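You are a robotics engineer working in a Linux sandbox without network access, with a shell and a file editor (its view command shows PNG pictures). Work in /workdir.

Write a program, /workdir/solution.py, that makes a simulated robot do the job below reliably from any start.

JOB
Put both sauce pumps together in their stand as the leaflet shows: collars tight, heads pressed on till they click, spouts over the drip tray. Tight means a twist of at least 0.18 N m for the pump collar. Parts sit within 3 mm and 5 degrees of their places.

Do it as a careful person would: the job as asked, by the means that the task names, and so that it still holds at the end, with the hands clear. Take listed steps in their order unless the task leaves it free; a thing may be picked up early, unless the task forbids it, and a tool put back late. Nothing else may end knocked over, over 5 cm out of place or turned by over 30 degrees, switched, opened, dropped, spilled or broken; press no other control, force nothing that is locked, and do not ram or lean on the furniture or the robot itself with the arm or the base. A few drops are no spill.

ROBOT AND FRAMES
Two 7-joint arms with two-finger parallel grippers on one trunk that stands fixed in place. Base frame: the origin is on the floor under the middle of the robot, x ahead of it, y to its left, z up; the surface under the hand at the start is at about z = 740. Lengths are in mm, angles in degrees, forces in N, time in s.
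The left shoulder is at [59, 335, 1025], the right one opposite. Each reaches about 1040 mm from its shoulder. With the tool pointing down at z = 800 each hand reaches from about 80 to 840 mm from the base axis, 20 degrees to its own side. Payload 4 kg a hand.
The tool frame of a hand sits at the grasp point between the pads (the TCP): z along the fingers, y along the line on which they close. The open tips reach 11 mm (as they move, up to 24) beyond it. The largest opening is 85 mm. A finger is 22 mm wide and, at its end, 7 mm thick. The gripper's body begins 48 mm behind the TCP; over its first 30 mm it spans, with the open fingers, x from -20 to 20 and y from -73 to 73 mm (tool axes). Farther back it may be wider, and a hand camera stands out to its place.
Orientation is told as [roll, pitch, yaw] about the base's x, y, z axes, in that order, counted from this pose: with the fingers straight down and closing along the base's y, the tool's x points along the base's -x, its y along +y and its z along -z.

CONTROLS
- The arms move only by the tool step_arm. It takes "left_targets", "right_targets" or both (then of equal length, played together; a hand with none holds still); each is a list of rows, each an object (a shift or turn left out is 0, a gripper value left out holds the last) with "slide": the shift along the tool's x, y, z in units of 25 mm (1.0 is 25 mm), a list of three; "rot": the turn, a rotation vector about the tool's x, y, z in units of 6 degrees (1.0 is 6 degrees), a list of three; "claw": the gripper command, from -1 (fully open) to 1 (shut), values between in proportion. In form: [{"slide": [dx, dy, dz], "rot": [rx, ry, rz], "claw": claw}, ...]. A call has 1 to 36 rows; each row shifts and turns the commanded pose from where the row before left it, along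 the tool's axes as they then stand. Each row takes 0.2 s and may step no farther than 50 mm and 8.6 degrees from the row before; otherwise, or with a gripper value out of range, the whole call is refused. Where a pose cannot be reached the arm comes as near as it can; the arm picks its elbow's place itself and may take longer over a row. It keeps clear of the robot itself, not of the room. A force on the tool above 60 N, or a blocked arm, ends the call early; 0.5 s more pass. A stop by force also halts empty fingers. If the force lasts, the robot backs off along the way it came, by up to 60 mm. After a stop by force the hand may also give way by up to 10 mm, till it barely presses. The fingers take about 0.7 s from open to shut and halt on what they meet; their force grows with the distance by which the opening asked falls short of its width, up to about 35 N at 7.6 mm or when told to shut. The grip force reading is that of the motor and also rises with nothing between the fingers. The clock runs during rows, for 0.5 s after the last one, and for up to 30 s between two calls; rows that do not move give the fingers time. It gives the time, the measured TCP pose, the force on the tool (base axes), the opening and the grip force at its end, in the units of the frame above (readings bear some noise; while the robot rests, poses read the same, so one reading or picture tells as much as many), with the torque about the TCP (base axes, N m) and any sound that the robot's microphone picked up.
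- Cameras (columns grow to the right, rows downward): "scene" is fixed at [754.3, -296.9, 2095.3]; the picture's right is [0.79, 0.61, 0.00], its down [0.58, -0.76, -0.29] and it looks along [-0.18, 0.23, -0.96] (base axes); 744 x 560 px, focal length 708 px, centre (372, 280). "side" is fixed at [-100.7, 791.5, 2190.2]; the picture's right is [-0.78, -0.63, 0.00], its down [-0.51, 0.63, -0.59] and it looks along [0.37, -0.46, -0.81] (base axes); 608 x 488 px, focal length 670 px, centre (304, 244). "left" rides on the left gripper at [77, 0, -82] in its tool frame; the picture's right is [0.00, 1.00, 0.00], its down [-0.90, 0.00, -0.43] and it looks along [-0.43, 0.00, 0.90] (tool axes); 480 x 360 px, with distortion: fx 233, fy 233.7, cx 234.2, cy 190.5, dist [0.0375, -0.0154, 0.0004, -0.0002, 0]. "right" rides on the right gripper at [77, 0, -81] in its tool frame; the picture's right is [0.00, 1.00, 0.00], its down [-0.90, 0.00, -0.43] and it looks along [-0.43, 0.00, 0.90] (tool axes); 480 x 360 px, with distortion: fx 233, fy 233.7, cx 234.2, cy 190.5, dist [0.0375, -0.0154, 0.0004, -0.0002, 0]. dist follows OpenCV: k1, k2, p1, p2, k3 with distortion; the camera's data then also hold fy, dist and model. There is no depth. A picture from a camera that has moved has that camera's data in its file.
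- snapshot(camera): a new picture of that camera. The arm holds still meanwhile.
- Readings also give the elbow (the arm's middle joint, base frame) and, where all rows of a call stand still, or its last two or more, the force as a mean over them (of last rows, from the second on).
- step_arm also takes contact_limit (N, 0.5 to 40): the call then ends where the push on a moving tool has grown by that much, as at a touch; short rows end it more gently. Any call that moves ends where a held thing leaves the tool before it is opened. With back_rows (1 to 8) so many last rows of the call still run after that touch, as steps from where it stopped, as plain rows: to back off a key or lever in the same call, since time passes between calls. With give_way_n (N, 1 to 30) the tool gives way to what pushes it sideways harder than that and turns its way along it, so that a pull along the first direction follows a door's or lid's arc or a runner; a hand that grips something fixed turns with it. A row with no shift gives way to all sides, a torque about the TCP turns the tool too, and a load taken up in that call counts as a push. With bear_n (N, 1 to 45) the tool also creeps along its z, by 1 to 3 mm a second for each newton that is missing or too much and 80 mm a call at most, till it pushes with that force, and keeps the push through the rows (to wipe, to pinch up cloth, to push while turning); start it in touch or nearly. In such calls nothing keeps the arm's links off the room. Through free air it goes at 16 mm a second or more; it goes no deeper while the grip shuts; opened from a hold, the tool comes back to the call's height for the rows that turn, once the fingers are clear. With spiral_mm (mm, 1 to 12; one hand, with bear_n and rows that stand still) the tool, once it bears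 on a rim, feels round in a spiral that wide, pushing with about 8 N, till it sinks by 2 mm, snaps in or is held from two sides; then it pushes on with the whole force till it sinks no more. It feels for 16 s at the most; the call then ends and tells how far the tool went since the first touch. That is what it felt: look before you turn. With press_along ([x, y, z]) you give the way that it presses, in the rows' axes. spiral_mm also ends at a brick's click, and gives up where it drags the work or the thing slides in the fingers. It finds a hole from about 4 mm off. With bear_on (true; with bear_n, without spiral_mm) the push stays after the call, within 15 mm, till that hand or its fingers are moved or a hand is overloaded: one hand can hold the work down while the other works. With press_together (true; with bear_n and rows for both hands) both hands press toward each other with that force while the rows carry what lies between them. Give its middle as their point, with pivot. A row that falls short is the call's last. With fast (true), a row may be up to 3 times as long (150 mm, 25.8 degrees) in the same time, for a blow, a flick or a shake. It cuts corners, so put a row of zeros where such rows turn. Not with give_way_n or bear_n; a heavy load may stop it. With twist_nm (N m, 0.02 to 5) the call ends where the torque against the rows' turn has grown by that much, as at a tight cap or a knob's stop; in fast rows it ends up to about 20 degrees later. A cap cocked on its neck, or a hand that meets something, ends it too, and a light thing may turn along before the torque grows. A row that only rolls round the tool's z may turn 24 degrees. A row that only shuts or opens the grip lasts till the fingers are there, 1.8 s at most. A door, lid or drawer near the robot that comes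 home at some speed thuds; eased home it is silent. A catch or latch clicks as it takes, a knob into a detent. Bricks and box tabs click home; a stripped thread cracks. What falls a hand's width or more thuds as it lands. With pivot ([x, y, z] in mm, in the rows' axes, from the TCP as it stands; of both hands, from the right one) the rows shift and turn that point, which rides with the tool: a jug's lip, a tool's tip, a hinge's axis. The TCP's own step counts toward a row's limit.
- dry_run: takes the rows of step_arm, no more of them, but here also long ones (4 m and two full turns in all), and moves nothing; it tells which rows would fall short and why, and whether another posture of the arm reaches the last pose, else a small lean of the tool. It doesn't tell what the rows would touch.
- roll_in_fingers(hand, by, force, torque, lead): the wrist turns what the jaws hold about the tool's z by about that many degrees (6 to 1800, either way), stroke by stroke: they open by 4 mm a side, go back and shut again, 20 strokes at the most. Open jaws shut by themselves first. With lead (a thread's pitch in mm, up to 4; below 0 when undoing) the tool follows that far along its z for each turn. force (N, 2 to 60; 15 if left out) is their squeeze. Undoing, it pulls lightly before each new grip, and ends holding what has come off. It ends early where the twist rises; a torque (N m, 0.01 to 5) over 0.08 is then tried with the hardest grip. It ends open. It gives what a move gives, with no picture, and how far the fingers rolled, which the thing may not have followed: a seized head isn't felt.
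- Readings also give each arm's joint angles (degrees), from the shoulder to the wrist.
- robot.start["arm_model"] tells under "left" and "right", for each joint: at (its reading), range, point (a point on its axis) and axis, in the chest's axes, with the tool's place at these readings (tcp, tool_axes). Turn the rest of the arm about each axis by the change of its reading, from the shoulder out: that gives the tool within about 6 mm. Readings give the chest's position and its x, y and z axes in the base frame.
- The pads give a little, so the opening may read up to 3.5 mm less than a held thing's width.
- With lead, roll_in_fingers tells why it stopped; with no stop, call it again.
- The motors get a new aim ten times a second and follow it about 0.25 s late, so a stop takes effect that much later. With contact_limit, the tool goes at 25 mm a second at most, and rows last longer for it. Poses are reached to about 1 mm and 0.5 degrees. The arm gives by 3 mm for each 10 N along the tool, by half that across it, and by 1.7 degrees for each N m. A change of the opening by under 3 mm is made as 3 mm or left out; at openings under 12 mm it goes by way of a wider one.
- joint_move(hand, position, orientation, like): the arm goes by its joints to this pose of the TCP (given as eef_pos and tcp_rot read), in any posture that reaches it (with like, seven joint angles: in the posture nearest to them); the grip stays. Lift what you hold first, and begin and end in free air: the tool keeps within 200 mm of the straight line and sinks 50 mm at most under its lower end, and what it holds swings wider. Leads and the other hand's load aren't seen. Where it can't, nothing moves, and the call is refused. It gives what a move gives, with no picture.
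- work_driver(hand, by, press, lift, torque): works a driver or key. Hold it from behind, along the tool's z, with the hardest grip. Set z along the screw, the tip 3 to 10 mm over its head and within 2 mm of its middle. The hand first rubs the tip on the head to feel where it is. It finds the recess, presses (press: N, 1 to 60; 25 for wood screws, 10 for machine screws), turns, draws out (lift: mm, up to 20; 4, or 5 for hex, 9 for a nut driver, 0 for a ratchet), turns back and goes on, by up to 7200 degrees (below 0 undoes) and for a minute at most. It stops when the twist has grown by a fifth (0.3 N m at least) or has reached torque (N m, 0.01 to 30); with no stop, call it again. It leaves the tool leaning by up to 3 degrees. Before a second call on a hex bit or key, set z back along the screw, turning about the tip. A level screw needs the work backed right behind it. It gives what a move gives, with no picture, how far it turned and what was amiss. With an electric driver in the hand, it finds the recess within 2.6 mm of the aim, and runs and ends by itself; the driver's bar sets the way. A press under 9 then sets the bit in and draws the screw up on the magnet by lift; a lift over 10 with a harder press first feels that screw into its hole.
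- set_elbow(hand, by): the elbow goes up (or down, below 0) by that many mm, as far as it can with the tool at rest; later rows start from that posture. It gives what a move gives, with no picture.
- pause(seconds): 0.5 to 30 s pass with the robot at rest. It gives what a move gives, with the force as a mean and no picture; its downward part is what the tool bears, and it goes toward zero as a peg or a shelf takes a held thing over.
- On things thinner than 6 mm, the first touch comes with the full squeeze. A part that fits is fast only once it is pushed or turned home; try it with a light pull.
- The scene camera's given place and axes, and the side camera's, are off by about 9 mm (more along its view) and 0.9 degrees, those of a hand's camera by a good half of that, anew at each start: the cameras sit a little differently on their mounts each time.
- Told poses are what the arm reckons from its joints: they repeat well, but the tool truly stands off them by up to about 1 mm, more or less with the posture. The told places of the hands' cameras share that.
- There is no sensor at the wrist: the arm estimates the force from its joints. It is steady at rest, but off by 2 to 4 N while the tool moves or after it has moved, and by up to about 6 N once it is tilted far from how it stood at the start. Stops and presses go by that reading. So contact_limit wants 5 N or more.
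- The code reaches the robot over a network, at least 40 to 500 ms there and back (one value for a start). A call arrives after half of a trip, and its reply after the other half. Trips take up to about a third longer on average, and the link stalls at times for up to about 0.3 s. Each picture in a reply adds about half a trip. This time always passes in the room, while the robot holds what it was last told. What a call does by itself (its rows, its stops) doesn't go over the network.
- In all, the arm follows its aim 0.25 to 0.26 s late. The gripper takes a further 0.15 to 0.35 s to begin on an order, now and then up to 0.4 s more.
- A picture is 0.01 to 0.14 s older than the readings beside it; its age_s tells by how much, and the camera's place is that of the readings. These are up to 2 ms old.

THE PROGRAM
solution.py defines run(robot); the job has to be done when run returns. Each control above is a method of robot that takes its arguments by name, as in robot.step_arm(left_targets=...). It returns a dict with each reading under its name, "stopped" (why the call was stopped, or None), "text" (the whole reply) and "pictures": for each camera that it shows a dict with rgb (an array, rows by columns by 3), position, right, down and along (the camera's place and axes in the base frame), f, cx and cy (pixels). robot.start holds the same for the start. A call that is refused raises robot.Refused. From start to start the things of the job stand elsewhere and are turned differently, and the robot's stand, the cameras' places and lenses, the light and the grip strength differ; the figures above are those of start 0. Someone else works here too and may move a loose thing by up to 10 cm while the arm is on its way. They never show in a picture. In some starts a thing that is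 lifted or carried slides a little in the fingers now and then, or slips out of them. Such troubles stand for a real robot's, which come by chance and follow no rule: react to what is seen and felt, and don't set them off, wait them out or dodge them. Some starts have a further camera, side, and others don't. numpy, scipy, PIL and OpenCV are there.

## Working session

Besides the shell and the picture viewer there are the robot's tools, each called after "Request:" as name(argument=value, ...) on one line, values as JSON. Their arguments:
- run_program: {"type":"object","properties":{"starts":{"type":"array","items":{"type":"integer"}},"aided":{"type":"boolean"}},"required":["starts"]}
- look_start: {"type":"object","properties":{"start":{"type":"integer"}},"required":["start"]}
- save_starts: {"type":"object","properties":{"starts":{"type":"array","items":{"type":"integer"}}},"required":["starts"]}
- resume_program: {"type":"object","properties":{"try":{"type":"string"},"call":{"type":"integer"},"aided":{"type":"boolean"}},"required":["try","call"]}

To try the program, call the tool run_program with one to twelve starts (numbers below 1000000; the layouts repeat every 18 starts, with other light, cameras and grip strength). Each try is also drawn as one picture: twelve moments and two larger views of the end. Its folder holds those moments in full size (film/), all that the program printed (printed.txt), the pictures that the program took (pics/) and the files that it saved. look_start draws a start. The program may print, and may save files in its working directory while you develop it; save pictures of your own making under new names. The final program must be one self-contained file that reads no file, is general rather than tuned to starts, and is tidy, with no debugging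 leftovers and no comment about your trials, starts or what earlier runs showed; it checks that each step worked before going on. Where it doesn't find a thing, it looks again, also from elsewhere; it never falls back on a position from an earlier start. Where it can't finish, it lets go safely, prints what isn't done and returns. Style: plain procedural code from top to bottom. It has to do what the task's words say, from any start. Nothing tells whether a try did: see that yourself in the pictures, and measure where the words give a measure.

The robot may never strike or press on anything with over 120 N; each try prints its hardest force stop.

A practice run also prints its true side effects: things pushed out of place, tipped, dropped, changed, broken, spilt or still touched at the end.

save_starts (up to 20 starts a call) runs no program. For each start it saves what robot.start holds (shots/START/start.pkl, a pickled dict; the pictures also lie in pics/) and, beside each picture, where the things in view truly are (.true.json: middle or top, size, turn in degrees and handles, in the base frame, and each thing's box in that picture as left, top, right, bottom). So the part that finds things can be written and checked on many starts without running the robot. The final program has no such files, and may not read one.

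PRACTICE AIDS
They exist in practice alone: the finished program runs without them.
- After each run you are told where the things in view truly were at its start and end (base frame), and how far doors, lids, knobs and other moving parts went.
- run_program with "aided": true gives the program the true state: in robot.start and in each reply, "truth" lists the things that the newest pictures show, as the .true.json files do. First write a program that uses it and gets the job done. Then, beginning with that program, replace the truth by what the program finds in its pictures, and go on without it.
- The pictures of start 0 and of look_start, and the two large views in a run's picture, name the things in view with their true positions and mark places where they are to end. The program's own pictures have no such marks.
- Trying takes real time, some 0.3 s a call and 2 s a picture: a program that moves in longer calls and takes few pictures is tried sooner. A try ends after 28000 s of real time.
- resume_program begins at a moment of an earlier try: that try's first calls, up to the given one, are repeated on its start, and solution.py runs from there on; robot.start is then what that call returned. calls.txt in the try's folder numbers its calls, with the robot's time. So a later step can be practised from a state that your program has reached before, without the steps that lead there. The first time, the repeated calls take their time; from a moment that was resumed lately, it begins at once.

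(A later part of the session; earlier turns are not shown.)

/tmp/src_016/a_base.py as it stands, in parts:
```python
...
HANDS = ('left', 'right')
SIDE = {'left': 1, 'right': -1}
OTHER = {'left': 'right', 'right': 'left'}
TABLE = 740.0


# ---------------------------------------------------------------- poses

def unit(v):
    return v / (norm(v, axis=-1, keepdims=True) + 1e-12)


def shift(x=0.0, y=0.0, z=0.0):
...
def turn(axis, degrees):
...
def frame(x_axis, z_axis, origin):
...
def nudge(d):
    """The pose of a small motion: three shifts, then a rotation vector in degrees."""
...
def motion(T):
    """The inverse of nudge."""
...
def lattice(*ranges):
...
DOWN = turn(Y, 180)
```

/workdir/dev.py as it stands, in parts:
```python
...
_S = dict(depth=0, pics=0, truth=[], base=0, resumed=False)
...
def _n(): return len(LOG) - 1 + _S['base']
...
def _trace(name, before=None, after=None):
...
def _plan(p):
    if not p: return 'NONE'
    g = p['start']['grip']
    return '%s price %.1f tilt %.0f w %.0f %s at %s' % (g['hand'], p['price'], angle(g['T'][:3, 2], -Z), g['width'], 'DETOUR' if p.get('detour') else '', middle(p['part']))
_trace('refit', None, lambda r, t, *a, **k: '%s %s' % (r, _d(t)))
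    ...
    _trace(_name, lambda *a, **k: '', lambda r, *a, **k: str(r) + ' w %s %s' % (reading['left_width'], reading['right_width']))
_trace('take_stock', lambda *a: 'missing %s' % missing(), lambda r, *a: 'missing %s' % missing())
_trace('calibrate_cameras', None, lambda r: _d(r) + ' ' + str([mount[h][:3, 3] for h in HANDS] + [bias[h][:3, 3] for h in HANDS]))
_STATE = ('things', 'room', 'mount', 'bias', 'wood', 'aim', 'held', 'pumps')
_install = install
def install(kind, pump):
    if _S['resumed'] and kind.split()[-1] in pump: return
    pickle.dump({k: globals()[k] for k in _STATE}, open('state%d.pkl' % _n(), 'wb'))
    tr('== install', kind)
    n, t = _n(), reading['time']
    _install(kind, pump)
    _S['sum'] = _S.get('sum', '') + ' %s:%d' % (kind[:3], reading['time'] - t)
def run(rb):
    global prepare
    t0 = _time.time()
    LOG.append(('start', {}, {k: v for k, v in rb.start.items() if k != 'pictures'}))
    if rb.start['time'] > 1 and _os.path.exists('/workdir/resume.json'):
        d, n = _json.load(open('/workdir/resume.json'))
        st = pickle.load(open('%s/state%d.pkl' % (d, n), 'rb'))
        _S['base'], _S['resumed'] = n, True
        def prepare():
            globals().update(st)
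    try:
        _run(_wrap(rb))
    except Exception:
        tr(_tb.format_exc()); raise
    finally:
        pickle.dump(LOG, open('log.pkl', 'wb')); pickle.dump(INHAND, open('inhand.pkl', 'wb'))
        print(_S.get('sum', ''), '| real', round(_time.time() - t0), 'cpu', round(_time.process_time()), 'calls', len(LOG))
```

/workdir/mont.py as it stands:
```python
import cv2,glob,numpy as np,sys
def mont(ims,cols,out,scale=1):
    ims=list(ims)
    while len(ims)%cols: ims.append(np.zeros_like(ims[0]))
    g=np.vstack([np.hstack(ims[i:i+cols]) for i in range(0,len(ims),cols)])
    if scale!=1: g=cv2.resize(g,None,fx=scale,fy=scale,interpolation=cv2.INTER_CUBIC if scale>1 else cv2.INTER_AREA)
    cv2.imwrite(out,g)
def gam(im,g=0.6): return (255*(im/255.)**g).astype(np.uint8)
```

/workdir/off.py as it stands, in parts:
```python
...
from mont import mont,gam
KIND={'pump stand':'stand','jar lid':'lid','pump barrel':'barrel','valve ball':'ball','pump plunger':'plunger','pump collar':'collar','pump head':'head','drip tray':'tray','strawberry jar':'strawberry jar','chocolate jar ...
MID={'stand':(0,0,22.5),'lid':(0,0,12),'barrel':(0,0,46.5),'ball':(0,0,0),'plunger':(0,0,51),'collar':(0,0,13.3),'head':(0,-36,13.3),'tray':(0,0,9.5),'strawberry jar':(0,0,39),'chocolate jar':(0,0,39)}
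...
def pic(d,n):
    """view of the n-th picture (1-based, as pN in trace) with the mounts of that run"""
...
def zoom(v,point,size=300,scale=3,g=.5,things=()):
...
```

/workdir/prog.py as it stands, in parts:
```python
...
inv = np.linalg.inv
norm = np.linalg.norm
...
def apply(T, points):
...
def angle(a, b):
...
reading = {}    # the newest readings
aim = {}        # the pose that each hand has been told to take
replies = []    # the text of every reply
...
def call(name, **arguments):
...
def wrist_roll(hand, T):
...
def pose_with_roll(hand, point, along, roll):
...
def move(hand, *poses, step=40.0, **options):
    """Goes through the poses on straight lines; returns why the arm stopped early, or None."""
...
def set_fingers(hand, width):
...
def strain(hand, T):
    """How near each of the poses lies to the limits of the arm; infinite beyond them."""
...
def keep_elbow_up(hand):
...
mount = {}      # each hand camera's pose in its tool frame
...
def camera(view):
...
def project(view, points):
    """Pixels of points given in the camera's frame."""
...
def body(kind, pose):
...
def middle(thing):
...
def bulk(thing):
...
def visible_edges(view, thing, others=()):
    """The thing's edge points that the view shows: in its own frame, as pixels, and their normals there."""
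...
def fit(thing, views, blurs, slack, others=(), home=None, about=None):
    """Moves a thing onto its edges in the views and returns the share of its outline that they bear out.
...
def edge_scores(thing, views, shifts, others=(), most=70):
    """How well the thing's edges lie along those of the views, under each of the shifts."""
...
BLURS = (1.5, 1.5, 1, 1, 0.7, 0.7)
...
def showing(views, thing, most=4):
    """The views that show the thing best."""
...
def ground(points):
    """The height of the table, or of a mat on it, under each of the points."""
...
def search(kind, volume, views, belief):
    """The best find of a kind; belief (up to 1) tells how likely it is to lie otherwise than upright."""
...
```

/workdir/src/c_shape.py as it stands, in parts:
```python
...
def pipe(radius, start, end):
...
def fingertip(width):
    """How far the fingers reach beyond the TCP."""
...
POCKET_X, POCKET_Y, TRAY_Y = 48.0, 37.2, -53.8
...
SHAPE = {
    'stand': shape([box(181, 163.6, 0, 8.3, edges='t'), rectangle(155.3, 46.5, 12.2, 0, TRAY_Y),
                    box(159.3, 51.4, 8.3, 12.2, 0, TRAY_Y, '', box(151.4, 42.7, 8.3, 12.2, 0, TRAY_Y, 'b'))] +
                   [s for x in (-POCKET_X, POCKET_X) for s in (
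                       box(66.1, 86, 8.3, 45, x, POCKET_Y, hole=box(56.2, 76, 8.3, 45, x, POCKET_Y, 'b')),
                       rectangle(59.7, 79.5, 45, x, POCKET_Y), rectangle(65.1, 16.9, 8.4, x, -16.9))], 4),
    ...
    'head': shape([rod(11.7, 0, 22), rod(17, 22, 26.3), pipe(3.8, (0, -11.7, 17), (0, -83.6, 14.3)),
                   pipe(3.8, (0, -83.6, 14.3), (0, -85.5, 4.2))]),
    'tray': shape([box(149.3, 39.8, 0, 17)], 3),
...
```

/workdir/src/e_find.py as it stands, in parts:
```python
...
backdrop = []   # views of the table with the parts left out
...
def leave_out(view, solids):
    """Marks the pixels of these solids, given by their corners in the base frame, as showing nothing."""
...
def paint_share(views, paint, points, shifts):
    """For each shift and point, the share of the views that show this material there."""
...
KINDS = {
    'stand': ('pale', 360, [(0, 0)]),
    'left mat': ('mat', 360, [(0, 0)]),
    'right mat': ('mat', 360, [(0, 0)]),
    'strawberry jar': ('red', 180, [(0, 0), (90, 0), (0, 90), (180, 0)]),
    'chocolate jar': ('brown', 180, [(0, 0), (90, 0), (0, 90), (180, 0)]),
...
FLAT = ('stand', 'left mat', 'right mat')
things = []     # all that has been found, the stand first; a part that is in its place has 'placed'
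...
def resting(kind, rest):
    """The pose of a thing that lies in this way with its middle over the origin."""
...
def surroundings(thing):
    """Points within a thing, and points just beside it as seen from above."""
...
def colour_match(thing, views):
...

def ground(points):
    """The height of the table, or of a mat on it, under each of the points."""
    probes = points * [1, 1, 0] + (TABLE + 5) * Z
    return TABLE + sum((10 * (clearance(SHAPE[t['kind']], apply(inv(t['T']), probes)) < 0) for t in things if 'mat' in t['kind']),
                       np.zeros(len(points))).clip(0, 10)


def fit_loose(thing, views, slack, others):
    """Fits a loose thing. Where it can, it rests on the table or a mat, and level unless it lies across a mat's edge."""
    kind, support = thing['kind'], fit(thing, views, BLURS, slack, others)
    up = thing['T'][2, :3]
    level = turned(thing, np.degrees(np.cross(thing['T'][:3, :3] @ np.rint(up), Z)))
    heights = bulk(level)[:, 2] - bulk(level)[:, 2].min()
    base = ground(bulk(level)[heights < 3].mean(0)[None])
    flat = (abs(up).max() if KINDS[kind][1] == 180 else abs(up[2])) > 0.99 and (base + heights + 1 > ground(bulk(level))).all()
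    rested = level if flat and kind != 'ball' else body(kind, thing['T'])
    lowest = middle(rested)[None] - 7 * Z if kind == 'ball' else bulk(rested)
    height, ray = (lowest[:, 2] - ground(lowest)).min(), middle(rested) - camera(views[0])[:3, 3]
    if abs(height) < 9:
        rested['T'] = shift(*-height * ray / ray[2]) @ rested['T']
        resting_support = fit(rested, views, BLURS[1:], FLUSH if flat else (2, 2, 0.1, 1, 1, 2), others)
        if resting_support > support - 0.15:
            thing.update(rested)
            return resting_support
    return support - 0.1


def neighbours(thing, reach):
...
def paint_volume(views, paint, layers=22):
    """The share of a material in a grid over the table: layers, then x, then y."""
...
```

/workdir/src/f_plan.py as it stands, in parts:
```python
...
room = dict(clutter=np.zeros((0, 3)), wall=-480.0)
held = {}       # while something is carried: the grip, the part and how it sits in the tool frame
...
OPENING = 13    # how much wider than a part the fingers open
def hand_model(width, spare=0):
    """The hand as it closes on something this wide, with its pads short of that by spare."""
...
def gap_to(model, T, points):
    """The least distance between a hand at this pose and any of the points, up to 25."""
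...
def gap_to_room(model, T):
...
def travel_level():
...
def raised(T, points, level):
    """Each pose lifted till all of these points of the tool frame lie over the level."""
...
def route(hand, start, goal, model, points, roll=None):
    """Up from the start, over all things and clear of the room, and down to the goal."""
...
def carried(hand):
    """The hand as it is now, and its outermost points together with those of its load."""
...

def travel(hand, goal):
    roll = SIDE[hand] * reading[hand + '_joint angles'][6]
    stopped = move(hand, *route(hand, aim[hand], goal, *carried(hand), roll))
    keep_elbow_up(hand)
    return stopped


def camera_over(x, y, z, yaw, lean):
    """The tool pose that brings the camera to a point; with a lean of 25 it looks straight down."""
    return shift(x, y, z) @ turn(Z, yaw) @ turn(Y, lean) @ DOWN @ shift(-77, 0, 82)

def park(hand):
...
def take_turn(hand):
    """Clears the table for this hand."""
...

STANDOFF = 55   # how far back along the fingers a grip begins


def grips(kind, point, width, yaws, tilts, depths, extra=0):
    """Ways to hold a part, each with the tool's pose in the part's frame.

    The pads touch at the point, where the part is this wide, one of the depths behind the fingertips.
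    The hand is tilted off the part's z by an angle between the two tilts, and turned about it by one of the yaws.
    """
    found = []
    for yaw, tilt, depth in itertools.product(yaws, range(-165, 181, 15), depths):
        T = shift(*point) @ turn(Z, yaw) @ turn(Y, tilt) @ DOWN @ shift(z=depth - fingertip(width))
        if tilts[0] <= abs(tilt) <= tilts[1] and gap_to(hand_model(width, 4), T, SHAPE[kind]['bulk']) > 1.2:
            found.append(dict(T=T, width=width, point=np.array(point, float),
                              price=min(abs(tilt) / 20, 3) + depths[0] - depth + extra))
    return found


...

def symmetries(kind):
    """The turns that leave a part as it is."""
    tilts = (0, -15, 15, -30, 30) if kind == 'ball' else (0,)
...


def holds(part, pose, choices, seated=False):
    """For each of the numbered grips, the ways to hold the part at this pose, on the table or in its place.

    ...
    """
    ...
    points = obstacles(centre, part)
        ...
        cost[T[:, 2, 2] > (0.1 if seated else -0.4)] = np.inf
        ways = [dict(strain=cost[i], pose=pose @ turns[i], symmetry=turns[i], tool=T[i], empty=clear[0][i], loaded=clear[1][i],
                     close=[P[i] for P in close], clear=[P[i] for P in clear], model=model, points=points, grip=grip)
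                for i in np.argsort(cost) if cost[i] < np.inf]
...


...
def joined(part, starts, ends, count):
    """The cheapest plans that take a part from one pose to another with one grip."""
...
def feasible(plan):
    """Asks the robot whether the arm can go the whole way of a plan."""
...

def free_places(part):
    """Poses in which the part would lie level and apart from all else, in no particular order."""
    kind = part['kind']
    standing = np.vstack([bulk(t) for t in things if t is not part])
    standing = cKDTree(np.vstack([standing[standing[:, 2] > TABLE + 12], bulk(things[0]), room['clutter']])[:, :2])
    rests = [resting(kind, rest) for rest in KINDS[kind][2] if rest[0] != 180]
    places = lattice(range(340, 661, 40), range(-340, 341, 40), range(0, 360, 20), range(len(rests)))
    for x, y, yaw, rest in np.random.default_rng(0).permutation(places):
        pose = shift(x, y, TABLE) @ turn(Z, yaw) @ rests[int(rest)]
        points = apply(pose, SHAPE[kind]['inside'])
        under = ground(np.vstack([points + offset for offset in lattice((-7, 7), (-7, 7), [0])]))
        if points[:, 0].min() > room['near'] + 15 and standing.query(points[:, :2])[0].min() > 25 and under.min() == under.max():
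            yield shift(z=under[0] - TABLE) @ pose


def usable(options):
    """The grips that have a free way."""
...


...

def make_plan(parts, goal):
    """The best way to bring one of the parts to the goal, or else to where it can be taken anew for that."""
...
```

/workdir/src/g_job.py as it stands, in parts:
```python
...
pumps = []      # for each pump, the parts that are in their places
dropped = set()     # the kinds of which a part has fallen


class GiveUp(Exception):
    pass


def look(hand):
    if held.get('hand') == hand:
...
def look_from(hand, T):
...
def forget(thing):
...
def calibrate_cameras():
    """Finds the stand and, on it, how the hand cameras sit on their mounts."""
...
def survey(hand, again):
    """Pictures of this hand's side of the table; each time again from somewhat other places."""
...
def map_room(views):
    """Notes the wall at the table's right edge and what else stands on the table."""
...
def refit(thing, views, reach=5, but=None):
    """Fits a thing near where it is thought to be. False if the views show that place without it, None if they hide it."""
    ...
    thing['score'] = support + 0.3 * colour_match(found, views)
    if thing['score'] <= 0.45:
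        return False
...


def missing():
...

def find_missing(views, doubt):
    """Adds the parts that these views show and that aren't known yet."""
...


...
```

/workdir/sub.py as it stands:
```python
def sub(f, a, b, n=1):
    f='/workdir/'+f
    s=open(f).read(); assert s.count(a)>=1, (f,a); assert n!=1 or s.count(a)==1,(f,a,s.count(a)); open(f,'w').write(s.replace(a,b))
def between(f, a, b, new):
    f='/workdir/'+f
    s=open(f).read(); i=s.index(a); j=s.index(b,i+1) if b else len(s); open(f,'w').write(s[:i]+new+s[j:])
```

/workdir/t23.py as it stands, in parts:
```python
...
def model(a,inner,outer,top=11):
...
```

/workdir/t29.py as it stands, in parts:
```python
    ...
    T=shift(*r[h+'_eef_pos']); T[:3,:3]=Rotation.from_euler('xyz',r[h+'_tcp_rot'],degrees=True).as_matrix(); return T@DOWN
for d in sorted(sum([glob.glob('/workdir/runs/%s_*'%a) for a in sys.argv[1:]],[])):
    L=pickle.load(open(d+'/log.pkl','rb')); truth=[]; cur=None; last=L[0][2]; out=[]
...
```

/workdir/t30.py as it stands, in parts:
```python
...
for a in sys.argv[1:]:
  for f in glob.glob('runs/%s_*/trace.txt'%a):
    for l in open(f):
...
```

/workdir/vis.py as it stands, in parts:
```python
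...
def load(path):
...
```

```bash
cd /workdir && cat >> t10b.py <<'E'
    for f in things:
        if f['kind']=='head':
            print(apply(f['T'],np.array(MID['head'])),angle(f['T'][:3,2],Z),f['T'][:3,3],ground(f['T'][None,:3,3]),ground(apply(f['T'],np.array([[0,-85,4.],[0,-70,12],[0,-50,12]]))))
            g=body('head',f['T']); print('free',fit(g,showing(VV,g),BLURS*2,(4,4,4,4,4,4)),angle(g['T'][:3,2],Z),g['T'][:3,3])
E
python t10b.py 46 49 | grep -v "^plun"
```

```text
46  lef72 rig82 str85 cho87 tra101 lid100 lid97 hea92 hea83!!(4,7) col109 col97 bar87 bar84 plu78 plu77 bal114 bal112   19
[ 407.97 -306.44  760.32] 6.465649133069789 [ 404.94 -269.3   751.15] [750.] [740. 740. 750.]
free 0.7425127855381426 6.521545414975789 [ 404.94 -269.28  751.18]
[306.75 298.97 763.26] 0.01961975067968025 [341.44 289.31 749.98] [750.] [740. 740. 750.]
free 0.6882798505121966 6.724666541556896 [344.4  289.24 749.99]
49  lef79 rig72 str83 cho83 tra100 lid92 lid87 hea83 hea69!!(4,7) col101 col88 bar80 bar78 plu74 plu63 bal102 bal99   28
[ 537.61 -429.85  753.32] 0.00816191901743028 [ 501.65 -431.53  740.02] [740.] [740. 740. 740.]
free 0.6026310696832307 2.0417790888894043 [ 502.33 -431.89  739.66]
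[319.03 158.76 763.26] 0.017685738403006485 [346.79 181.69 749.97] [750.] [740. 740. 740.]
free 0.5934223483485349 6.445065144001486 [349.36 183.39 751.19]
```

```bash
cd /workdir && cat > t31.py <<'E'
from off import *
import re
ims=[]
for d in sorted(sum([glob.glob('/workdir/runs/%s_*'%a) for a in sys.argv[1:]],[])):
    for l in open(d+'/trace.txt'):
        m=re.search(r'p(\d+) .*< ball_inside (\S+)',l)
        if m:
            v=pic(d,int(m[1])); cam=camera(v)[:3,3]
            b=min([q for q in v['truth'] if q['name']=='pump barrel'],key=lambda q:norm(np.array(q['centre'])[:2]-cam[:2]))
            p=np.r_[b['centre'][:2],770]; im=zoom(v,p,160,6,.5)
            c=project(v,apply(inv(camera(v)),p)); pt=cv2.getRectSubPix(v['rgb'],(7,7),tuple(map(float,c))).reshape(-1,3).mean(0)
            cv2.putText(im,'%s %s'%(d[-3:],m[2][:4]),(2,12),0,.45,(0,255,0)); cv2.putText(im,str(pt.round().astype(int)),(2,155),0,.45,(0,255,0)); ims.append(im)
while len(ims)%8: ims.append(0*ims[0])
cv2.imwrite('v/a.png',np.vstack([np.hstack(ims[i:i+8]) for i in range(0,len(ims),8)]))
E
rm -f v/a.png; python t31.py 016
```

```text
(no output)
```

View /workdir/v/a.png

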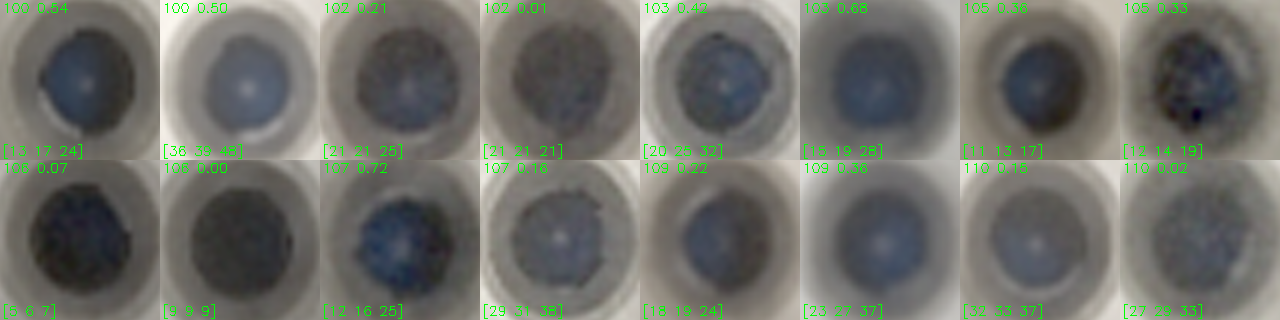

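```bash
cd /workdir && python - <<'E'
from sub import *
f='src/e_find.py'
between(f,"def ground(","def fit_loose(",'''def ground(points):
    """The height of the table, or of a mat or the stand's base on it, under each of the points."""
    heights = np.full(len(points), TABLE)
    for thing in things:
        if thing['kind'] in FLAT:
            half = SHAPE[thing['kind']]['half'][0]
            heights[(abs(apply(inv(thing['T']), points)[:, :2]) < half[:2]).all(1)] = TABLE + 2 * half[2]
    return heights


''')
between(f,"    heights = bulk(level)[","    rested = level if","""    heights, under = bulk(level)[:, 2] - bulk(level)[:, 2].min(), ground(bulk(level))
    base = under.min() if kind == 'head' else ground(middle(level)[None])
    flat = (abs(up).max() if KINDS[kind][1] == 180 else abs(up[2])) > 0.99 and (base + heights + 1 > under).all()
""")
sub('src/c_shape.py',"pipe(3.8, (0, -83.6, 14.3), (0, -85.5, 4.2))]),","pipe(3.8, (0, -83.6, 14.3), (0, -85.5, 4.2))]),")

f='src/f_plan.py'
sub(f,"""    stopped = move(hand, *route(hand, aim[hand], goal, *carried(hand), roll))
    keep_elbow_up(hand)
    return stopped
""","""    stopped = move(hand, *route(hand, aim[hand], goal, *carried(hand), roll))
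    keep_elbow_up(hand)
    if stopped and 'left the tool' not in stopped:
        if not tries:
            raise GiveUp('the %s arm was stopped on its way' % hand)
        move(hand, shift(*unit(np.array([420, 0, 1200]) - aim[hand][:3, 3]) * 50) @ aim[hand])
        travel(hand, goal, tries - 1)
""")
sub(f,"def travel(hand, goal):","def travel(hand, goal, tries=2):")
sub('src/g_job.py',"""class GiveUp(Exception):
    pass


""","")
sub('src/a_base.py',"""TABLE = 740.0

""","""TABLE = 740.0


class GiveUp(Exception):
    pass

""")
between(f,"def grips(","def symmetries(",'''def grips(kind, point, width, yaws, tilts, depths, extra=0, axis=np.eye(4)):
    """Ways to hold a part, each with the tool's pose in the part's frame.

    The pads touch at the point, where the part is this wide, one of the depths behind the fingertips.
    The hand is tilted off the z of axis by an angle between the two tilts, and turned about it by one of the yaws.
    """
    found = []
    for yaw, tilt, depth in itertools.product(yaws, range(-165, 181, 15), depths):
        T = shift(*point) @ axis @ turn(Z, yaw) @ turn(Y, tilt) @ DOWN @ shift(z=depth - fingertip(width))
        if tilts[0] <= abs(tilt) <= tilts[1] and gap_to(hand_model(width, 4), T, SHAPE[kind]['bulk']) > 1.2:
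            found.append(dict(T=T, width=width, point=np.array(point, float),
                              price=min(angle(T[:3, 2] ** 2, Z) / 20, 3) + depths[0] - depth + extra))
    return found


# The grips with which a part is set into its place, and further ones for taking it up when it has fallen over.
JAR_GRIPS = grips('strawberry jar', (0, 0, 67), 54, [90], (0, 60), [12]) + \\
    grips('strawberry jar', (0, 0, 67), 74, [0], (0, 60), [12], 2)
GRIPS = {
    'strawberry jar': JAR_GRIPS,
    'chocolate jar': JAR_GRIPS,
    'lid': grips('lid', (0, 0, 19), 32, range(0, 180, 15), (0, 30), [8, 5]),
    'barrel': grips('barrel', (0, 0, 89), 29.5, [0], (0, 75), [8, 5]),
    'ball': [g for x in (0, 6, -6) for g in grips('ball', (x, 0, 0), 14, [0], (0, 0), [4.5, 3], abs(x) / 3)],
    'plunger': grips('plunger', (0, 0, 83), 11, [0], (0, 90), [10, 6]),
    'collar': grips('collar', (0, 0, 17), 42, [0], (0, 60), [9, 6]),
    'head': grips('head', (0, 0, 24), 33.5, range(0, 360, 15), (0, 45), [11, 7]),
    'tray': grips('tray', (64, 0, 16.5), 41, [0, 180], (45, 60), [4]) +
    [g for x in (0, 45) for g in grips('tray', (x, 0, 12), 41, [0], (0, 15), [6])],
}
JAR_RESCUES = grips('strawberry jar', (0, 0, 12), 54, [90], (120, 180), [12])
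RESCUES = {
    'strawberry jar': JAR_RESCUES,
    'chocolate jar': JAR_RESCUES,
    'lid': grips('lid', (0, 0, 7), 58, [90], (150, 180), [6]),
    'barrel': grips('barrel', (0, 0, 40), 22, [0], (60, 120), [7], 2) + grips('barrel', (0, 0, 12), 22, [0], (120, 180), [8]),
    'ball': [],
    'plunger': grips('plunger', (0, 0, 40), 11.5, [0], (60, 120), [5], 2),
    'collar': grips('collar', (0, 0, 9), 42, [0], (120, 180), [9]),
    'head': grips('head', (0, 0, 7), 23.4, range(0, 360, 30), (150, 180), [6]) +
    grips('head', (0, -40, 16), 7.6, range(0, 360, 20), (90, 90), [5], 2, turn(X, 90)),
    'tray': grips('tray', (-20, 0, 6), 41, [0], (150, 180), [6]),
}


''')
sub(f,"price=min(angle(T[:3, 2] ** 2, Z) / 20, 3)","price=min(angle(abs(T[:3, 2]), Z) / 20, 3)")
between(f,"def free_places(","def usable(",'''def free_places(part):
    """Poses in which the part would stand level and apart from all else, in no particular order."""
    kind = part['kind']
    standing = np.vstack([bulk(t) for t in things if t is not part])
    standing = cKDTree(np.vstack([standing[standing[:, 2] > TABLE + 12], bulk(things[0]), room['clutter']])[:, :2])
    for x, y, yaw in np.random.default_rng(0).permutation(lattice(range(340, 661, 40), range(-340, 341, 40), range(0, 360, 20))):
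        pose = shift(x, y, TABLE) @ turn(Z, yaw) @ resting(kind, (0, 0)) @ shift(z=2 * (kind == 'ball'))
        points = apply(pose, SHAPE[kind]['inside'])
        under = ground(np.vstack([points + offset for offset in lattice((-7, 7), (-7, 7), [0])]))
        if points[:, 0].min() > room['near'] + 15 and standing.query(points[:, :2])[0].min() > 25 and np.ptp(under) == 0:
            yield shift(z=under[0] - TABLE) @ pose


''')
between(f,"def make_plan(",None,'''def meeting(start, grip, poses):
    """Of these poses of the hand that holds a part, the best at which the other hand can take it with a grip."""
    giver, best = start['grip']['hand'], dict(price=np.inf)
    models = start['model'], hand_model(grip['width'])
    for symmetry in symmetries(start['kind'])[::1 if KINDS[start['kind']][1] else 2]:
        across = inv(start['grip']['T']) @ symmetry @ grip['T']
        taking = poses @ across
        cost = strain(giver, poses) + strain(OTHER[giver], np.array([taking, taking @ shift(z=-MEETING_STANDOFF)])).max(0)
        if across[2, 2] < -0.3 and cost.min() < best['price'] - 0.5 and gap_to(models[0], inv(across), models[1]['bulk']) > 5:
            for i in np.argsort(cost)[:12]:
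                both = (models[0], poses[i]), (models[1], taking[i] @ shift(z=-MEETING_STANDOFF))
                if cost[i] < best['price'] and all(
                        gap_to_room(model, T) > 15 and apply(T, model['corners'])[:, 2].min() > TABLE + 190 for model, T in both):
                    best = dict(price=cost[i], symmetry=symmetry, grip=dict(grip, hand=OTHER[giver]),
                                tool=poses[i], loaded=poses[i], empty=poses[i])
    return dict(best, price=best['price'] + grip['price'])


def handovers(part, starts, ends):
    """Plans that turn a part over by passing it to the other hand, in the air."""
    plans = []
    for start in sorted((cheapest(ways) for ways in starts.values()), key=lambda way: way['price'])[:6]:
        if start['price'] < np.inf:
            hand = start['grip']['hand']
            poses = np.array([pose_with_roll(hand, np.array([540, 60, 1050]), unit(np.array([x, -SIDE[hand], z])), roll)
                              for x, z, roll in lattice((-0.3, 0, 0.3, 0.7), (-0.7, -0.3, 0, 0.2), range(-135, 136, 15))])
            end = min((meeting(start, grip, poses) for grip in GRIPS[part['kind']] if grip['price'] < 2.5),
                      key=lambda way: way['price'])
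            plans.append(dict(price=start['price'] + end['price'], part=part, start=start, end=end, handover=True))
    return [plan for plan in plans if plan['price'] < np.inf]


def make_plan(parts, goal):
    """The best way to bring one of the parts to the goal, or else to where it can be taken anew for that."""
    kind = parts[0]['kind']
    firm = dict(enumerate(dict(grip, hand=hand) for hand in HANDS for grip in GRIPS[kind]))
    every = dict(enumerate([*firm.values()] + [dict(grip, hand=hand) for hand in HANDS for grip in RESCUES[kind]]))
    options = [(part, holds(part, part['T'], {n: g for n, g in every.items() if SIDE[g['hand']] * middle(part)[1] > -110}),
                holds(part, goal, firm, True)) for part in parts]
    for planner in (lambda *option: joined(*option, 8), detours, handovers):
        for plan in sorted([plan for option in options for plan in planner(*option)], key=lambda plan: plan['price']):
            if feasible(plan):
                return plan
    return None
''')
sub(f,"STANDOFF = 55   # how far back along the fingers a grip begins\n","STANDOFF = 55   # how far back along the fingers a grip begins\nMEETING_STANDOFF = 90   # the same where one hand takes a part from the other\n")
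sub(f,"ways = [dict(strain=cost[i], pose=pose @ turns[i], symmetry=turns[i], tool=T[i], empty=clear[0][i], loaded=clear[1][i],\n                     close=[P[i] for P in close], clear=[P[i] for P in clear], model=model, points=points, grip=grip)",
 "ways = [dict(strain=cost[i], kind=kind, grip=grip, model=model, points=points, pose=pose @ turns[i], symmetry=turns[i],\n                     tool=T[i], empty=clear[0][i], loaded=clear[1][i], close=[P[i] for P in close], clear=[P[i] for P in clear])")

f='src/g_job.py'
sub(f,"if thing['score'] <= 0.45:","if thing['score'] < (0.33 if thing.get('placed') else 0.42):")
between(f,"def find_missing(",None,'''def find_missing(views, least):
    """Adds the parts that these views show with at least this score and that aren't known yet."""
    volumes = {}
    for kind in missing():
        paint = KINDS[kind][0]
        if paint not in volumes:
            volumes[paint] = (paint_volume(views, paint) - paint_volume(backdrop, paint)).clip(0) * room['open']
        found = search(kind, volumes[paint], views, 0.9 if dropped else 0.6)
        if found['score'] > least:
            things.append(found)


def first_survey():
    """Maps the table and finds the parts, from further places too while some are missing."""
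    views = []
    for again, least in enumerate((0.57, 0.5, 0.45)):
        if missing():
            views += survey('right', again) + survey('left', again)
            map_room(views)
            find_missing(views, least)
            map_room(views)
    if missing():
        raise GiveUp('not found: ' + ', '.join(missing()))
    parts = np.vstack([apply(t['T'], SHAPE[t['kind']]['corners']) for t in things if t['kind'] not in FLAT])
    backdrop.extend(leave_out(view, parts) for view in views[:14])


def look_for(kind, hand, rounds=3):
    """Looks over the table, this hand's side first, till no part of this kind is missing."""
    for again, least in enumerate((0.55, 0.5, 0.45)[:rounds]):
        views = []
        for side in (hand, OTHER[hand]):
            if kind in missing():
                views += survey(side, again)
                for thing in things[:]:
                    if not thing.get('placed') and thing['kind'] not in FLAT and refit(thing, views) is False:
                        forget(thing)
                find_missing(views, least + 0.07 * (side == hand))


# ---------------------------------------------------------------- handling

def let_go(hand, width, back=STANDOFF):
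    if held.get('hand') == hand:
        held.clear()
    set_fingers(hand, min(width + OPENING, 85))
    move(hand, aim[hand] @ shift(z=-back))


def holding():
    return reading[held['hand'] + '_width'] > 3.5


def grasp(part, grip):
    """Goes onto a part along the fingers and shuts them; tells whether it is in the hand."""
    hand, target = grip['hand'], part['T'] @ grip['T']
    move(hand, target @ shift(z=-30), target, contact_limit=7)
    if norm(tool(hand)[:3, 3] - target[:3, 3]) < 3 and abs(set_fingers(hand, 0) - grip['width']) < 3.5:
        held.update(grip, part=part, sits=inv(tool(hand)) @ part['T'])
        held['sits'][1, 3] -= apply(held['sits'], grip['point'])[1]
        return True
    let_go(hand, grip['width'])
    return False


def pick(part, way):
    """Takes a part after two last looks; whatever has moved meanwhile is forgotten. Tells whether it is in the hand."""
    grip = way['grip']
    hand, part['T'] = grip['hand'], way['pose']
    take_turn(hand)
    set_fingers(hand, min(grip['width'] + OPENING, 85))
    travel(hand, way['empty'])
    views = []
    for nearer in (False, True):
        if nearer:
            move(hand, part['T'] @ grip['T'] @ shift(z=-STANDOFF + 15))
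        views.append(look(hand))
        near = [t for t in neighbours(part, 130) if not t.get('placed') and t['kind'] not in FLAT]
        gone = [t for t in [part] + near if refit(t if t is part else dict(t), views[-1:], but=t) is False]
        for thing in gone:
            forget(thing)
        if gone:
            return False
    refit(part, views, reach=1)
    if not grasp(part, grip):
        forget(part)
        return False
    move(hand, shift(z=30) @ aim[hand], step=15)
    return True


def fit_in_hand(view):
    """Measures how the part sits in the fingers; the farther it seems to have slid, the clearer that has to show."""
    part, T = held['part'], view['tool']
    touch = T @ shift(*apply(held['sits'], held['point']))
    shifts = lattice(np.arange(-8, 8.1), [0], np.arange(-8, 13))
    slid = []
    for tilt in (0, -4, 4, -8, 8, -14, 14, -22, 22, -32, 32) if part['kind'] != 'ball' else (0,):
        swung = body(part['kind'], touch @ turn(Y, tilt) @ inv(touch) @ T @ held['sits'])
        doubts = 0.01 * norm(shifts, axis=1) + 0.003 * abs(tilt)
        scores = edge_scores(swung, [view], shifts @ T[:3, :3].T, most=120) - doubts
        i = scores.argmax()
        slid.append((scores[i], shift(*T[:3, :3] @ shifts[i]) @ swung['T'], 0.02 + 0.6 * doubts[i]))
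    tries = [(T @ held['sits'], (0.6, 0.3, 0.3, 0.5, 1, 2), 0)]
    tries += [(pose, (1, 0.3, 1, 0.5, 2, 2), doubt) for _, pose, doubt in sorted(slid, key=lambda s: -s[0])[:4]]
    usual = len(visible_edges(view, part)[0])
    best = dict(score=0.25)
    for pose, slack, doubt in tries:
        found = body(part['kind'], pose)
        support = fit(found, [view], (2, 2, 1.5, 1.5, 1, 1, 1), slack, about=touch)
        found['score'] = 0.25 + (support - 0.25) * found['edges'] / max(usual, 1) - doubt
        best = max(best, found, key=lambda t: t['score'])
    part['score'] = best['score']
    if 'T' in best:
        part['T'], held['sits'] = best['T'], inv(T) @ best['T']


def way_from_here(pose, seated=False):
    """The cheapest way to bring the part to a pose with the grip that the hand now has on it."""
    grip = dict(held, T=inv(held['sits']))
    return cheapest(holds(held['part'], pose, {0: grip}, seated).get(0, []))


def put_down(way=None):
    """Lays the part in the hand down and lets go: the given way, else on a free place, else where it came from."""
    hand, part = held['hand'], held['part']
    if holding() and not way:
        ways = [way_from_here(pose) for pose in itertools.islice(free_places(part), 60)]
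        way = min(ways + [dict(part['taken'], price=1000)], key=lambda way: way['price'])
    if holding():
        travel(hand, way['loaded'])
    if holding():
        fit_in_hand(look(hand))
        T = way['pose'] @ inv(held['sits'])
        move(hand, shift(z=40) @ T, shift(z=-6) @ T, step=20, contact_limit=6)
    if holding():
        part['T'] = way['pose']
    else:
        dropped.append(part['kind'])
        forget(part)
    let_go(hand, held['width'])


def hand_over(way):
    """Passes the part to the other hand, if that gets hold of it."""
    giver, width, part, grip = held['hand'], held['width'], held['part'], way['grip']
    travel(giver, way['tool'])
    if holding():
        fit_in_hand(look(giver))
        part['T'] = part['T'] @ way['symmetry']
        set_fingers(grip['hand'], min(grip['width'] + OPENING, 85))
        travel(grip['hand'], part['T'] @ grip['T'] @ shift(z=-MEETING_STANDOFF))
    if holding() and grasp(part, grip):
        let_go(giver, width, MEETING_STANDOFF)
    take_turn(held['hand'])


# ---------------------------------------------------------------- fitting parts together

# For each kind: what it goes into, the mouth of that, how far under the mouth its foot ends up,
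# how far over that place it is let go, and by how much it may stop short of that and still be in.
SEATS = {
    'strawberry jar': ('stand', (-POCKET_X, POCKET_Y, 45), 36.7, 0, 12),
    'chocolate jar': ('stand', (POCKET_X, POCKET_Y, 45), 36.7, 0, 12),
    'lid': ('jar', (0, 0, 78), 6, 0, 2.7),
    'barrel': ('lid', (0, 0, 24), 85, 9, 12),
    'ball': ('barrel', (0, 0, 93), 83, 90, 3),
    'plunger': ('barrel', (0, 0, 93), 62, 0, 15),
    'collar': ('lid', (0, 0, 24), 11.4, 6, 8),
    'head': ('plunger', (0, 0, 102), 11, 4.5, 3.2),
    'tray': ('stand', (0, TRAY_Y, 12.2), 3.9, 0, 2.2),
}


def seat(kind, pump):
    """The pose of a part in its place."""
    into, mouth, depth = SEATS[kind][:3]
    facing = pump['jar' if kind == 'lid' else 'stand']['T'][:3, 0]
    return frame(unit(facing * [1, 1, 0]), Z, apply(pump[into]['T'], np.array(mouth, float)) - depth * Z)


def touch_up(thing, view):
    """Corrects the place of a seated part by a new view, if that shows it clearly and close to where it was."""
    found = dict(thing)
    if refit(found, [view], 2, but=thing) and found['score'] > 0.45:
        change = motion(inv(thing['T']) @ found['T'])
        thing['T'] = thing['T'] @ nudge(change * (0.7 if norm(change[:3]) < 2.5 else 0.3))


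def press(hand, **options):
    call('step_arm', **{hand + '_targets': [{}] * 8}, press_along=(-tool(hand)[2, :3]).tolist(), **options)
    aim[hand] = tool(hand)


def press_home(hand, unloaded):
    """Eases off any push sideways, then presses harder each time till the head clicks; tells whether it did."""
    since = len(replies)
    sideways = (reading[hand + '_contact_force'] - unloaded) * [1, 1, 0]
    if norm(sideways) > 2.5:
        move(hand, shift(*np.clip(0.35 * sideways, -2.5, 2.5)) @ aim[hand])
    for force in (18, 24, 30):
        press(hand, bear_n=force)
        if clicked(since):
            return True
    return False


def clicked(since):
    return any('snap' in text or 'click' in text for text in replies[since:])


def insert(way, pump):
    """Sets the part in the hand into its place; tells whether it got there."""
    hand, kind = held['hand'], held['part']['kind']
    into, _, depth, early, leeway = SEATS[kind]
    over, since = 67 if kind == 'collar' else max(depth + 7, early + 5), len(replies)

    def tool_at(height):
        place = seat(kind, pump)
        if kind == 'collar' and height > 22:
            place[:2, 3] = pump['plunger']['T'][:2, 3]
        return shift(z=height) @ place @ way['symmetry'] @ inv(held['sits'])

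    def arrived():
        return holding() and tool(hand)[2, 3] - tool_at(early)[2, 3] < leeway

    travel(hand, way['loaded'])
    if not holding():
        return False
    view = look(hand)
    fit_in_hand(view)
    for name in [into] + ['plunger'] * (kind == 'collar'):
        touch_up(pump[name], view)
    if angle(tool_at(0)[:3, 2], way['tool'][:3, 2]) > 8:
        way = way_from_here(shift(z=early) @ seat(kind, pump), True)
        return way['price'] < np.inf and insert(way, pump)
    entry = raised(tool_at(over), carried(hand)[1], travel_level())
    if kind == 'tray':
        entry = shift(*-45 * seat(kind, pump)[:3, 1]) @ tool_at(over + 6)
    move(hand, entry)
    for attempt in range(4):
        if holding():
            move(hand, tool_at(over))
        if not holding():
            return False
        fit_in_hand(look(hand))
        unloaded = np.array(reading[hand + '_contact_force'])
        heights = [over - 2] + [24, 20] * (kind == 'collar') + [early if kind in ('ball', 'barrel') else early - min(leeway, 7)]
        move(hand, *map(tool_at, heights), step=10, contact_limit=6)
        if attempt and holding() and not arrived():
            press(hand, bear_n=10, spiral_mm=3 + attempt)
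        if arrived() and (kind != 'head' or clicked(since) or press_home(hand, unloaded)):
            return True
    if holding():
        move(hand, tool_at(over), entry)
    return False


def tighten(collar, pump):
    """Screws a collar down and tries it with the hardest grip; returns the hand that did so."""
    point = np.r_[seat('collar', pump)[:2, 3], seat('collar', pump)[2, 3] + 14 + fingertip(42)]
    choices = [(strain(hand, T) + norm(T - aim[hand]) / 100 + 2 * norm(T[:3, :3] - aim[hand][:3, :3]), hand, T) for hand in HANDS
               for T in (pose_with_roll(hand, point, -Z, roll) for roll in range(-60, 61, 15))]
    _, hand, T = min(choices, key=lambda c: c[0])
    take_turn(hand)
    set_fingers(hand, 42 + OPENING)
    travel(hand, shift(z=35) @ T)
    move(hand, T, contact_limit=7)
    for _ in range(4):
        call('roll_in_fingers', hand=hand, by=900, force=15, torque=0.3, lead=3)
        if 'rose' in reading['text'] and set_fingers(hand, 0) > 38:
            twists = [reading[hand + '_torque'][2]]
            while len(twists) < 10 and twists[-1] < min(twists) + 0.3:
                call('step_arm', **{hand + '_targets': [{'rot': [0, 0, 0.25]}] * 2 + [{}]})
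                twists.append(reading[hand + '_torque'][2])
            aim[hand] = tool(hand)
            if twists[-1] >= min(twists) + 0.3:
                let_go(hand, 42)
                return hand
        aim[hand] = tool(hand)
        set_fingers(hand, 42 + OPENING)
        move(hand, shift(z=-4) @ T, contact_limit=7)
    let_go(hand, 42)
    raise GiveUp('a collar did not come tight')


def ball_inside(hand, ball, pump):
    """Looks down the barrel for the ball's colour; where that is too dark to tell, whether the ball lies elsewhere."""
    T = pose_with_roll(hand, aim[hand][:3, 3], -Z, wrist_roll(hand, aim[hand]))
    view = look_from(hand, shift(*pump['barrel']['T'][:2, 3] - (T @ mount[hand])[:2, 3]) @ T)
    ball.update(T=seat('ball', pump), placed=True)
    if paint_share([view], 'blue', surroundings(ball)[0], np.zeros((1, 3))).mean() > 0.08:
        return True
    forget(ball)
    look_for('ball', hand, rounds=1)
    if 'ball' not in missing():
        return False
    things.append(ball)
    return True


def in_place(hand, part, pump):
    """Looks whether a part sits in its place, from other sides too if it seems not to.

    If not, the part is loose again where it was seen, or else forgotten.
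    """
    kind, views = part['kind'], [look(hand)]
    home = seat(kind, pump)
    for roll in (None, -70, 70):
        if roll:
            views.append(look_from(hand, pose_with_roll(hand, home[:3, 3], -Z, roll) @ shift(-20)))
        part.update(T=home, placed=True, score=0)
        seen = refit(part, views, 3)
        tries = [body(kind, shift(z=z) @ home) for z in (0, 5)]
        for thing in tries:
            thing['score'] = fit(thing, views, BLURS, (3, 3, 3, 4, 4, 4), neighbours(part, 200)) + 0.3 * colour_match(thing, views)
        free = max(tries, key=lambda t: t['score'])
        if free['score'] < part['score'] + 0.1:
            free = part
        off = motion(inv(home) @ free['T'])
        if seen and norm(off[:3]) < 3 and norm(off[3:6 if KINDS[kind][1] else 5]) < 4:
            return True
    part.update(T=free['T'], placed=False)
    if free['score'] < 0.42:
        forget(part)
    return False


def install(kind, pump):
    """Brings a part of this kind to its place in a pump, trying again till a picture shows it there."""
    hand = 'left'
    for attempt in range(10):
        for lost in sorted(set(missing())):
            look_for(lost, hand)
        parts = [t for t in things if t['kind'] == kind and not t.get('placed')]
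        plan = make_plan(parts, shift(z=SEATS[kind][3]) @ seat(kind, pump)) if parts else None
        if plan is None:
            raise GiveUp('the %s was not found, or no way to bring it to its place' % kind)
        hand, part = plan['start']['grip']['hand'], plan['part']
        part['taken'] = plan['start']
        if not pick(part, plan['start']):
            continue
        if plan.get('handover'):
            hand_over(plan['end'])
            put_down()
        elif plan.get('detour'):
            put_down(plan['end'])
        elif not (holding() and insert(plan['end'], pump)):
            put_down()
        else:
            part['T'] = tool(hand) @ held['sits']
            let_go(hand, held['width'])
            if kind == 'collar':
                hand = tighten(part, pump)
            if ball_inside(hand, part, pump) if kind == 'ball' else in_place(hand, part, pump):
                pump[kind.split()[-1]] = part
                return
            if kind in ('collar', 'head'):
                raise GiveUp('the %s is fast, but not seen in its place' % kind)
    raise GiveUp('the %s would not go into its place' % kind)


def prepare():
    for hand in HANDS:
        keep_elbow_up(hand)
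    stand = calibrate_cameras()
    first_survey()
    pumps.extend([dict(stand=stand), dict(stand=stand)])


def assemble():
    for kind, pump in zip(('strawberry jar', 'chocolate jar'), pumps):
        install(kind, pump)
    farther_first = sorted(pumps, key=lambda pump: -pump['jar']['T'][0, 3])
    for kind in ('lid', 'barrel', 'ball', 'plunger', 'collar', 'head'):
        for pump in farther_first:
            install(kind, pump)
    install('tray', pumps[0])


def run(the_robot):
    global robot
    robot = the_robot
    reading.update(robot.start)
    aim.update({hand: tool(hand) for hand in HANDS})
    try:
        prepare()
        assemble()
        print('Both pumps are put together.')
    except GiveUp as reason:
        print('Not done:', reason)
    for hand in HANDS:
        park(hand)
''')
sub(f,"dropped = set()     # the kinds of which a part has fallen","dropped = []    # the parts that have fallen from the fingers")
sub('dev.py',"""_trace('take_stock', lambda *a: 'missing %s' % missing(), lambda r, *a: 'missing %s' % missing())""","""_trace('look_for', lambda *a, **k: 'missing %s' % missing(), lambda r, *a, **k: 'missing %s' % missing())
_trace('hand_over', lambda *a: '', lambda r, *a: str(held.get('hand')))""")
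sub('dev.py',"'held', 'pumps')","'held', 'pumps', 'backdrop', 'dropped')")
sub('dev.py',"    pickle.dump({k: globals()[k] for k in _STATE}, open('state%d.pkl' % _n(), 'wb'))","    pickle.dump({k: globals()[k] for k in _STATE if k != 'backdrop'}, open('state%d.pkl' % _n(), 'wb'))\n    if not _os.path.exists('backdrop.pkl'): pickle.dump([{k: v[k] for k in ('hand', 'K', 'own', 'tool', 'paints')} for v in backdrop], open('backdrop.pkl', 'wb'))")
sub('dev.py',"        _S['base'], _S['resumed'] = n, True","        st['backdrop'] = pickle.load(open(d + '/backdrop.pkl', 'rb'))\n        _S['base'], _S['resumed'] = n, True")
sub('dev.py',"'DETOUR' if p.get('detour') else ''","'DETOUR' if p.get('detour') else 'HANDOVER' if p.get('handover') else ''")
E
./build.sh; python - <<'E'
import time; t=time.time()
from off import *
print(time.time()-t,{k:(len(v),len(RESCUES[k])) for k,v in GRIPS.items()})
E
cat t13.py
```

```text
1.7103307247161865 {'strawberry jar': (10, 5), 'chocolate jar': (10, 5), 'lid': (74, 5), 'barrel': (22, 19), 'ball': (6, 0), 'plunger': (26, 10), 'collar': (18, 9), 'head': (200, 74), 'tray': (11, 5)}
from off import *
P.feasible=lambda p:True
C=pickle.load(open('cal.pkl','rb'))
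for s in map(int,sys.argv[1:]):
    V,tr=load_run(rundir(s)); mount.update(C[s][0]); balance_white(V[0]); balance_white(V[10]); F=pickle.load(open(f'v/found{s}.pkl','rb'))
    things[:]=F; map_room(V[0:1]+V[4:11]+V[14:20]); F[0]['placed']=True
    for h in HANDS: aim[h]=camera_over(410,340*SIDE[h],1110,180,0)
    pumps=[dict(stand=F[0]),dict(stand=F[0])]; txt=''; t0=time.time()
    def inst(kind,pump):
        global txt
        goal=shift(z=SEATS[kind][3])@seat(kind,pump)
        parts=[part for part in things if part['kind']==kind and not part.get('placed')]; t1=time.time()
        for _ in range(2):
            p=make_plan(parts,goal)
            if p: part=p['part']; txt+=f" {kind[:3]}{p['hand'][0].upper()}{p['price']:.0f}/{angle(p['grip']['T'][:3,2],-Z):.0f}"
            else: part=parts[0]; txt+=f' {kind[:3]}-NONE'
            if not p or not p.get('detour'): break
            part['T']=p['end']['pose']; txt+=f'>>{middle(part)[:2].round()}({time.time()-t1:.0f}s)'
        part['T']=seat(kind,pump); part['placed']=True; pump[kind.split()[-1]]=part
    inst('strawberry jar',pumps[0]); inst('chocolate jar',pumps[1]); pumps.sort(key=lambda p:-p['jar']['T'][0,3])
    for k in ('lid','barrel','ball','plunger','collar','head'):
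        for p in pumps: inst(k,p)
    inst('tray',pumps[0])
    print(s,txt,round(time.time()-t0),flush=True)
```

```bash
cd /workdir && python - <<'E'
from sub import *
sub('src/g_job.py',"""            if kind in ('collar', 'head'):
                raise GiveUp('the %s is fast, but not seen in its place' % kind)
""","""            if kind in ('collar', 'head'):
                raise GiveUp('the %s is fast, but not seen in its place' % kind)
""")
E
./build.sh; rm -f resume.json
```

```text
(no output)
```

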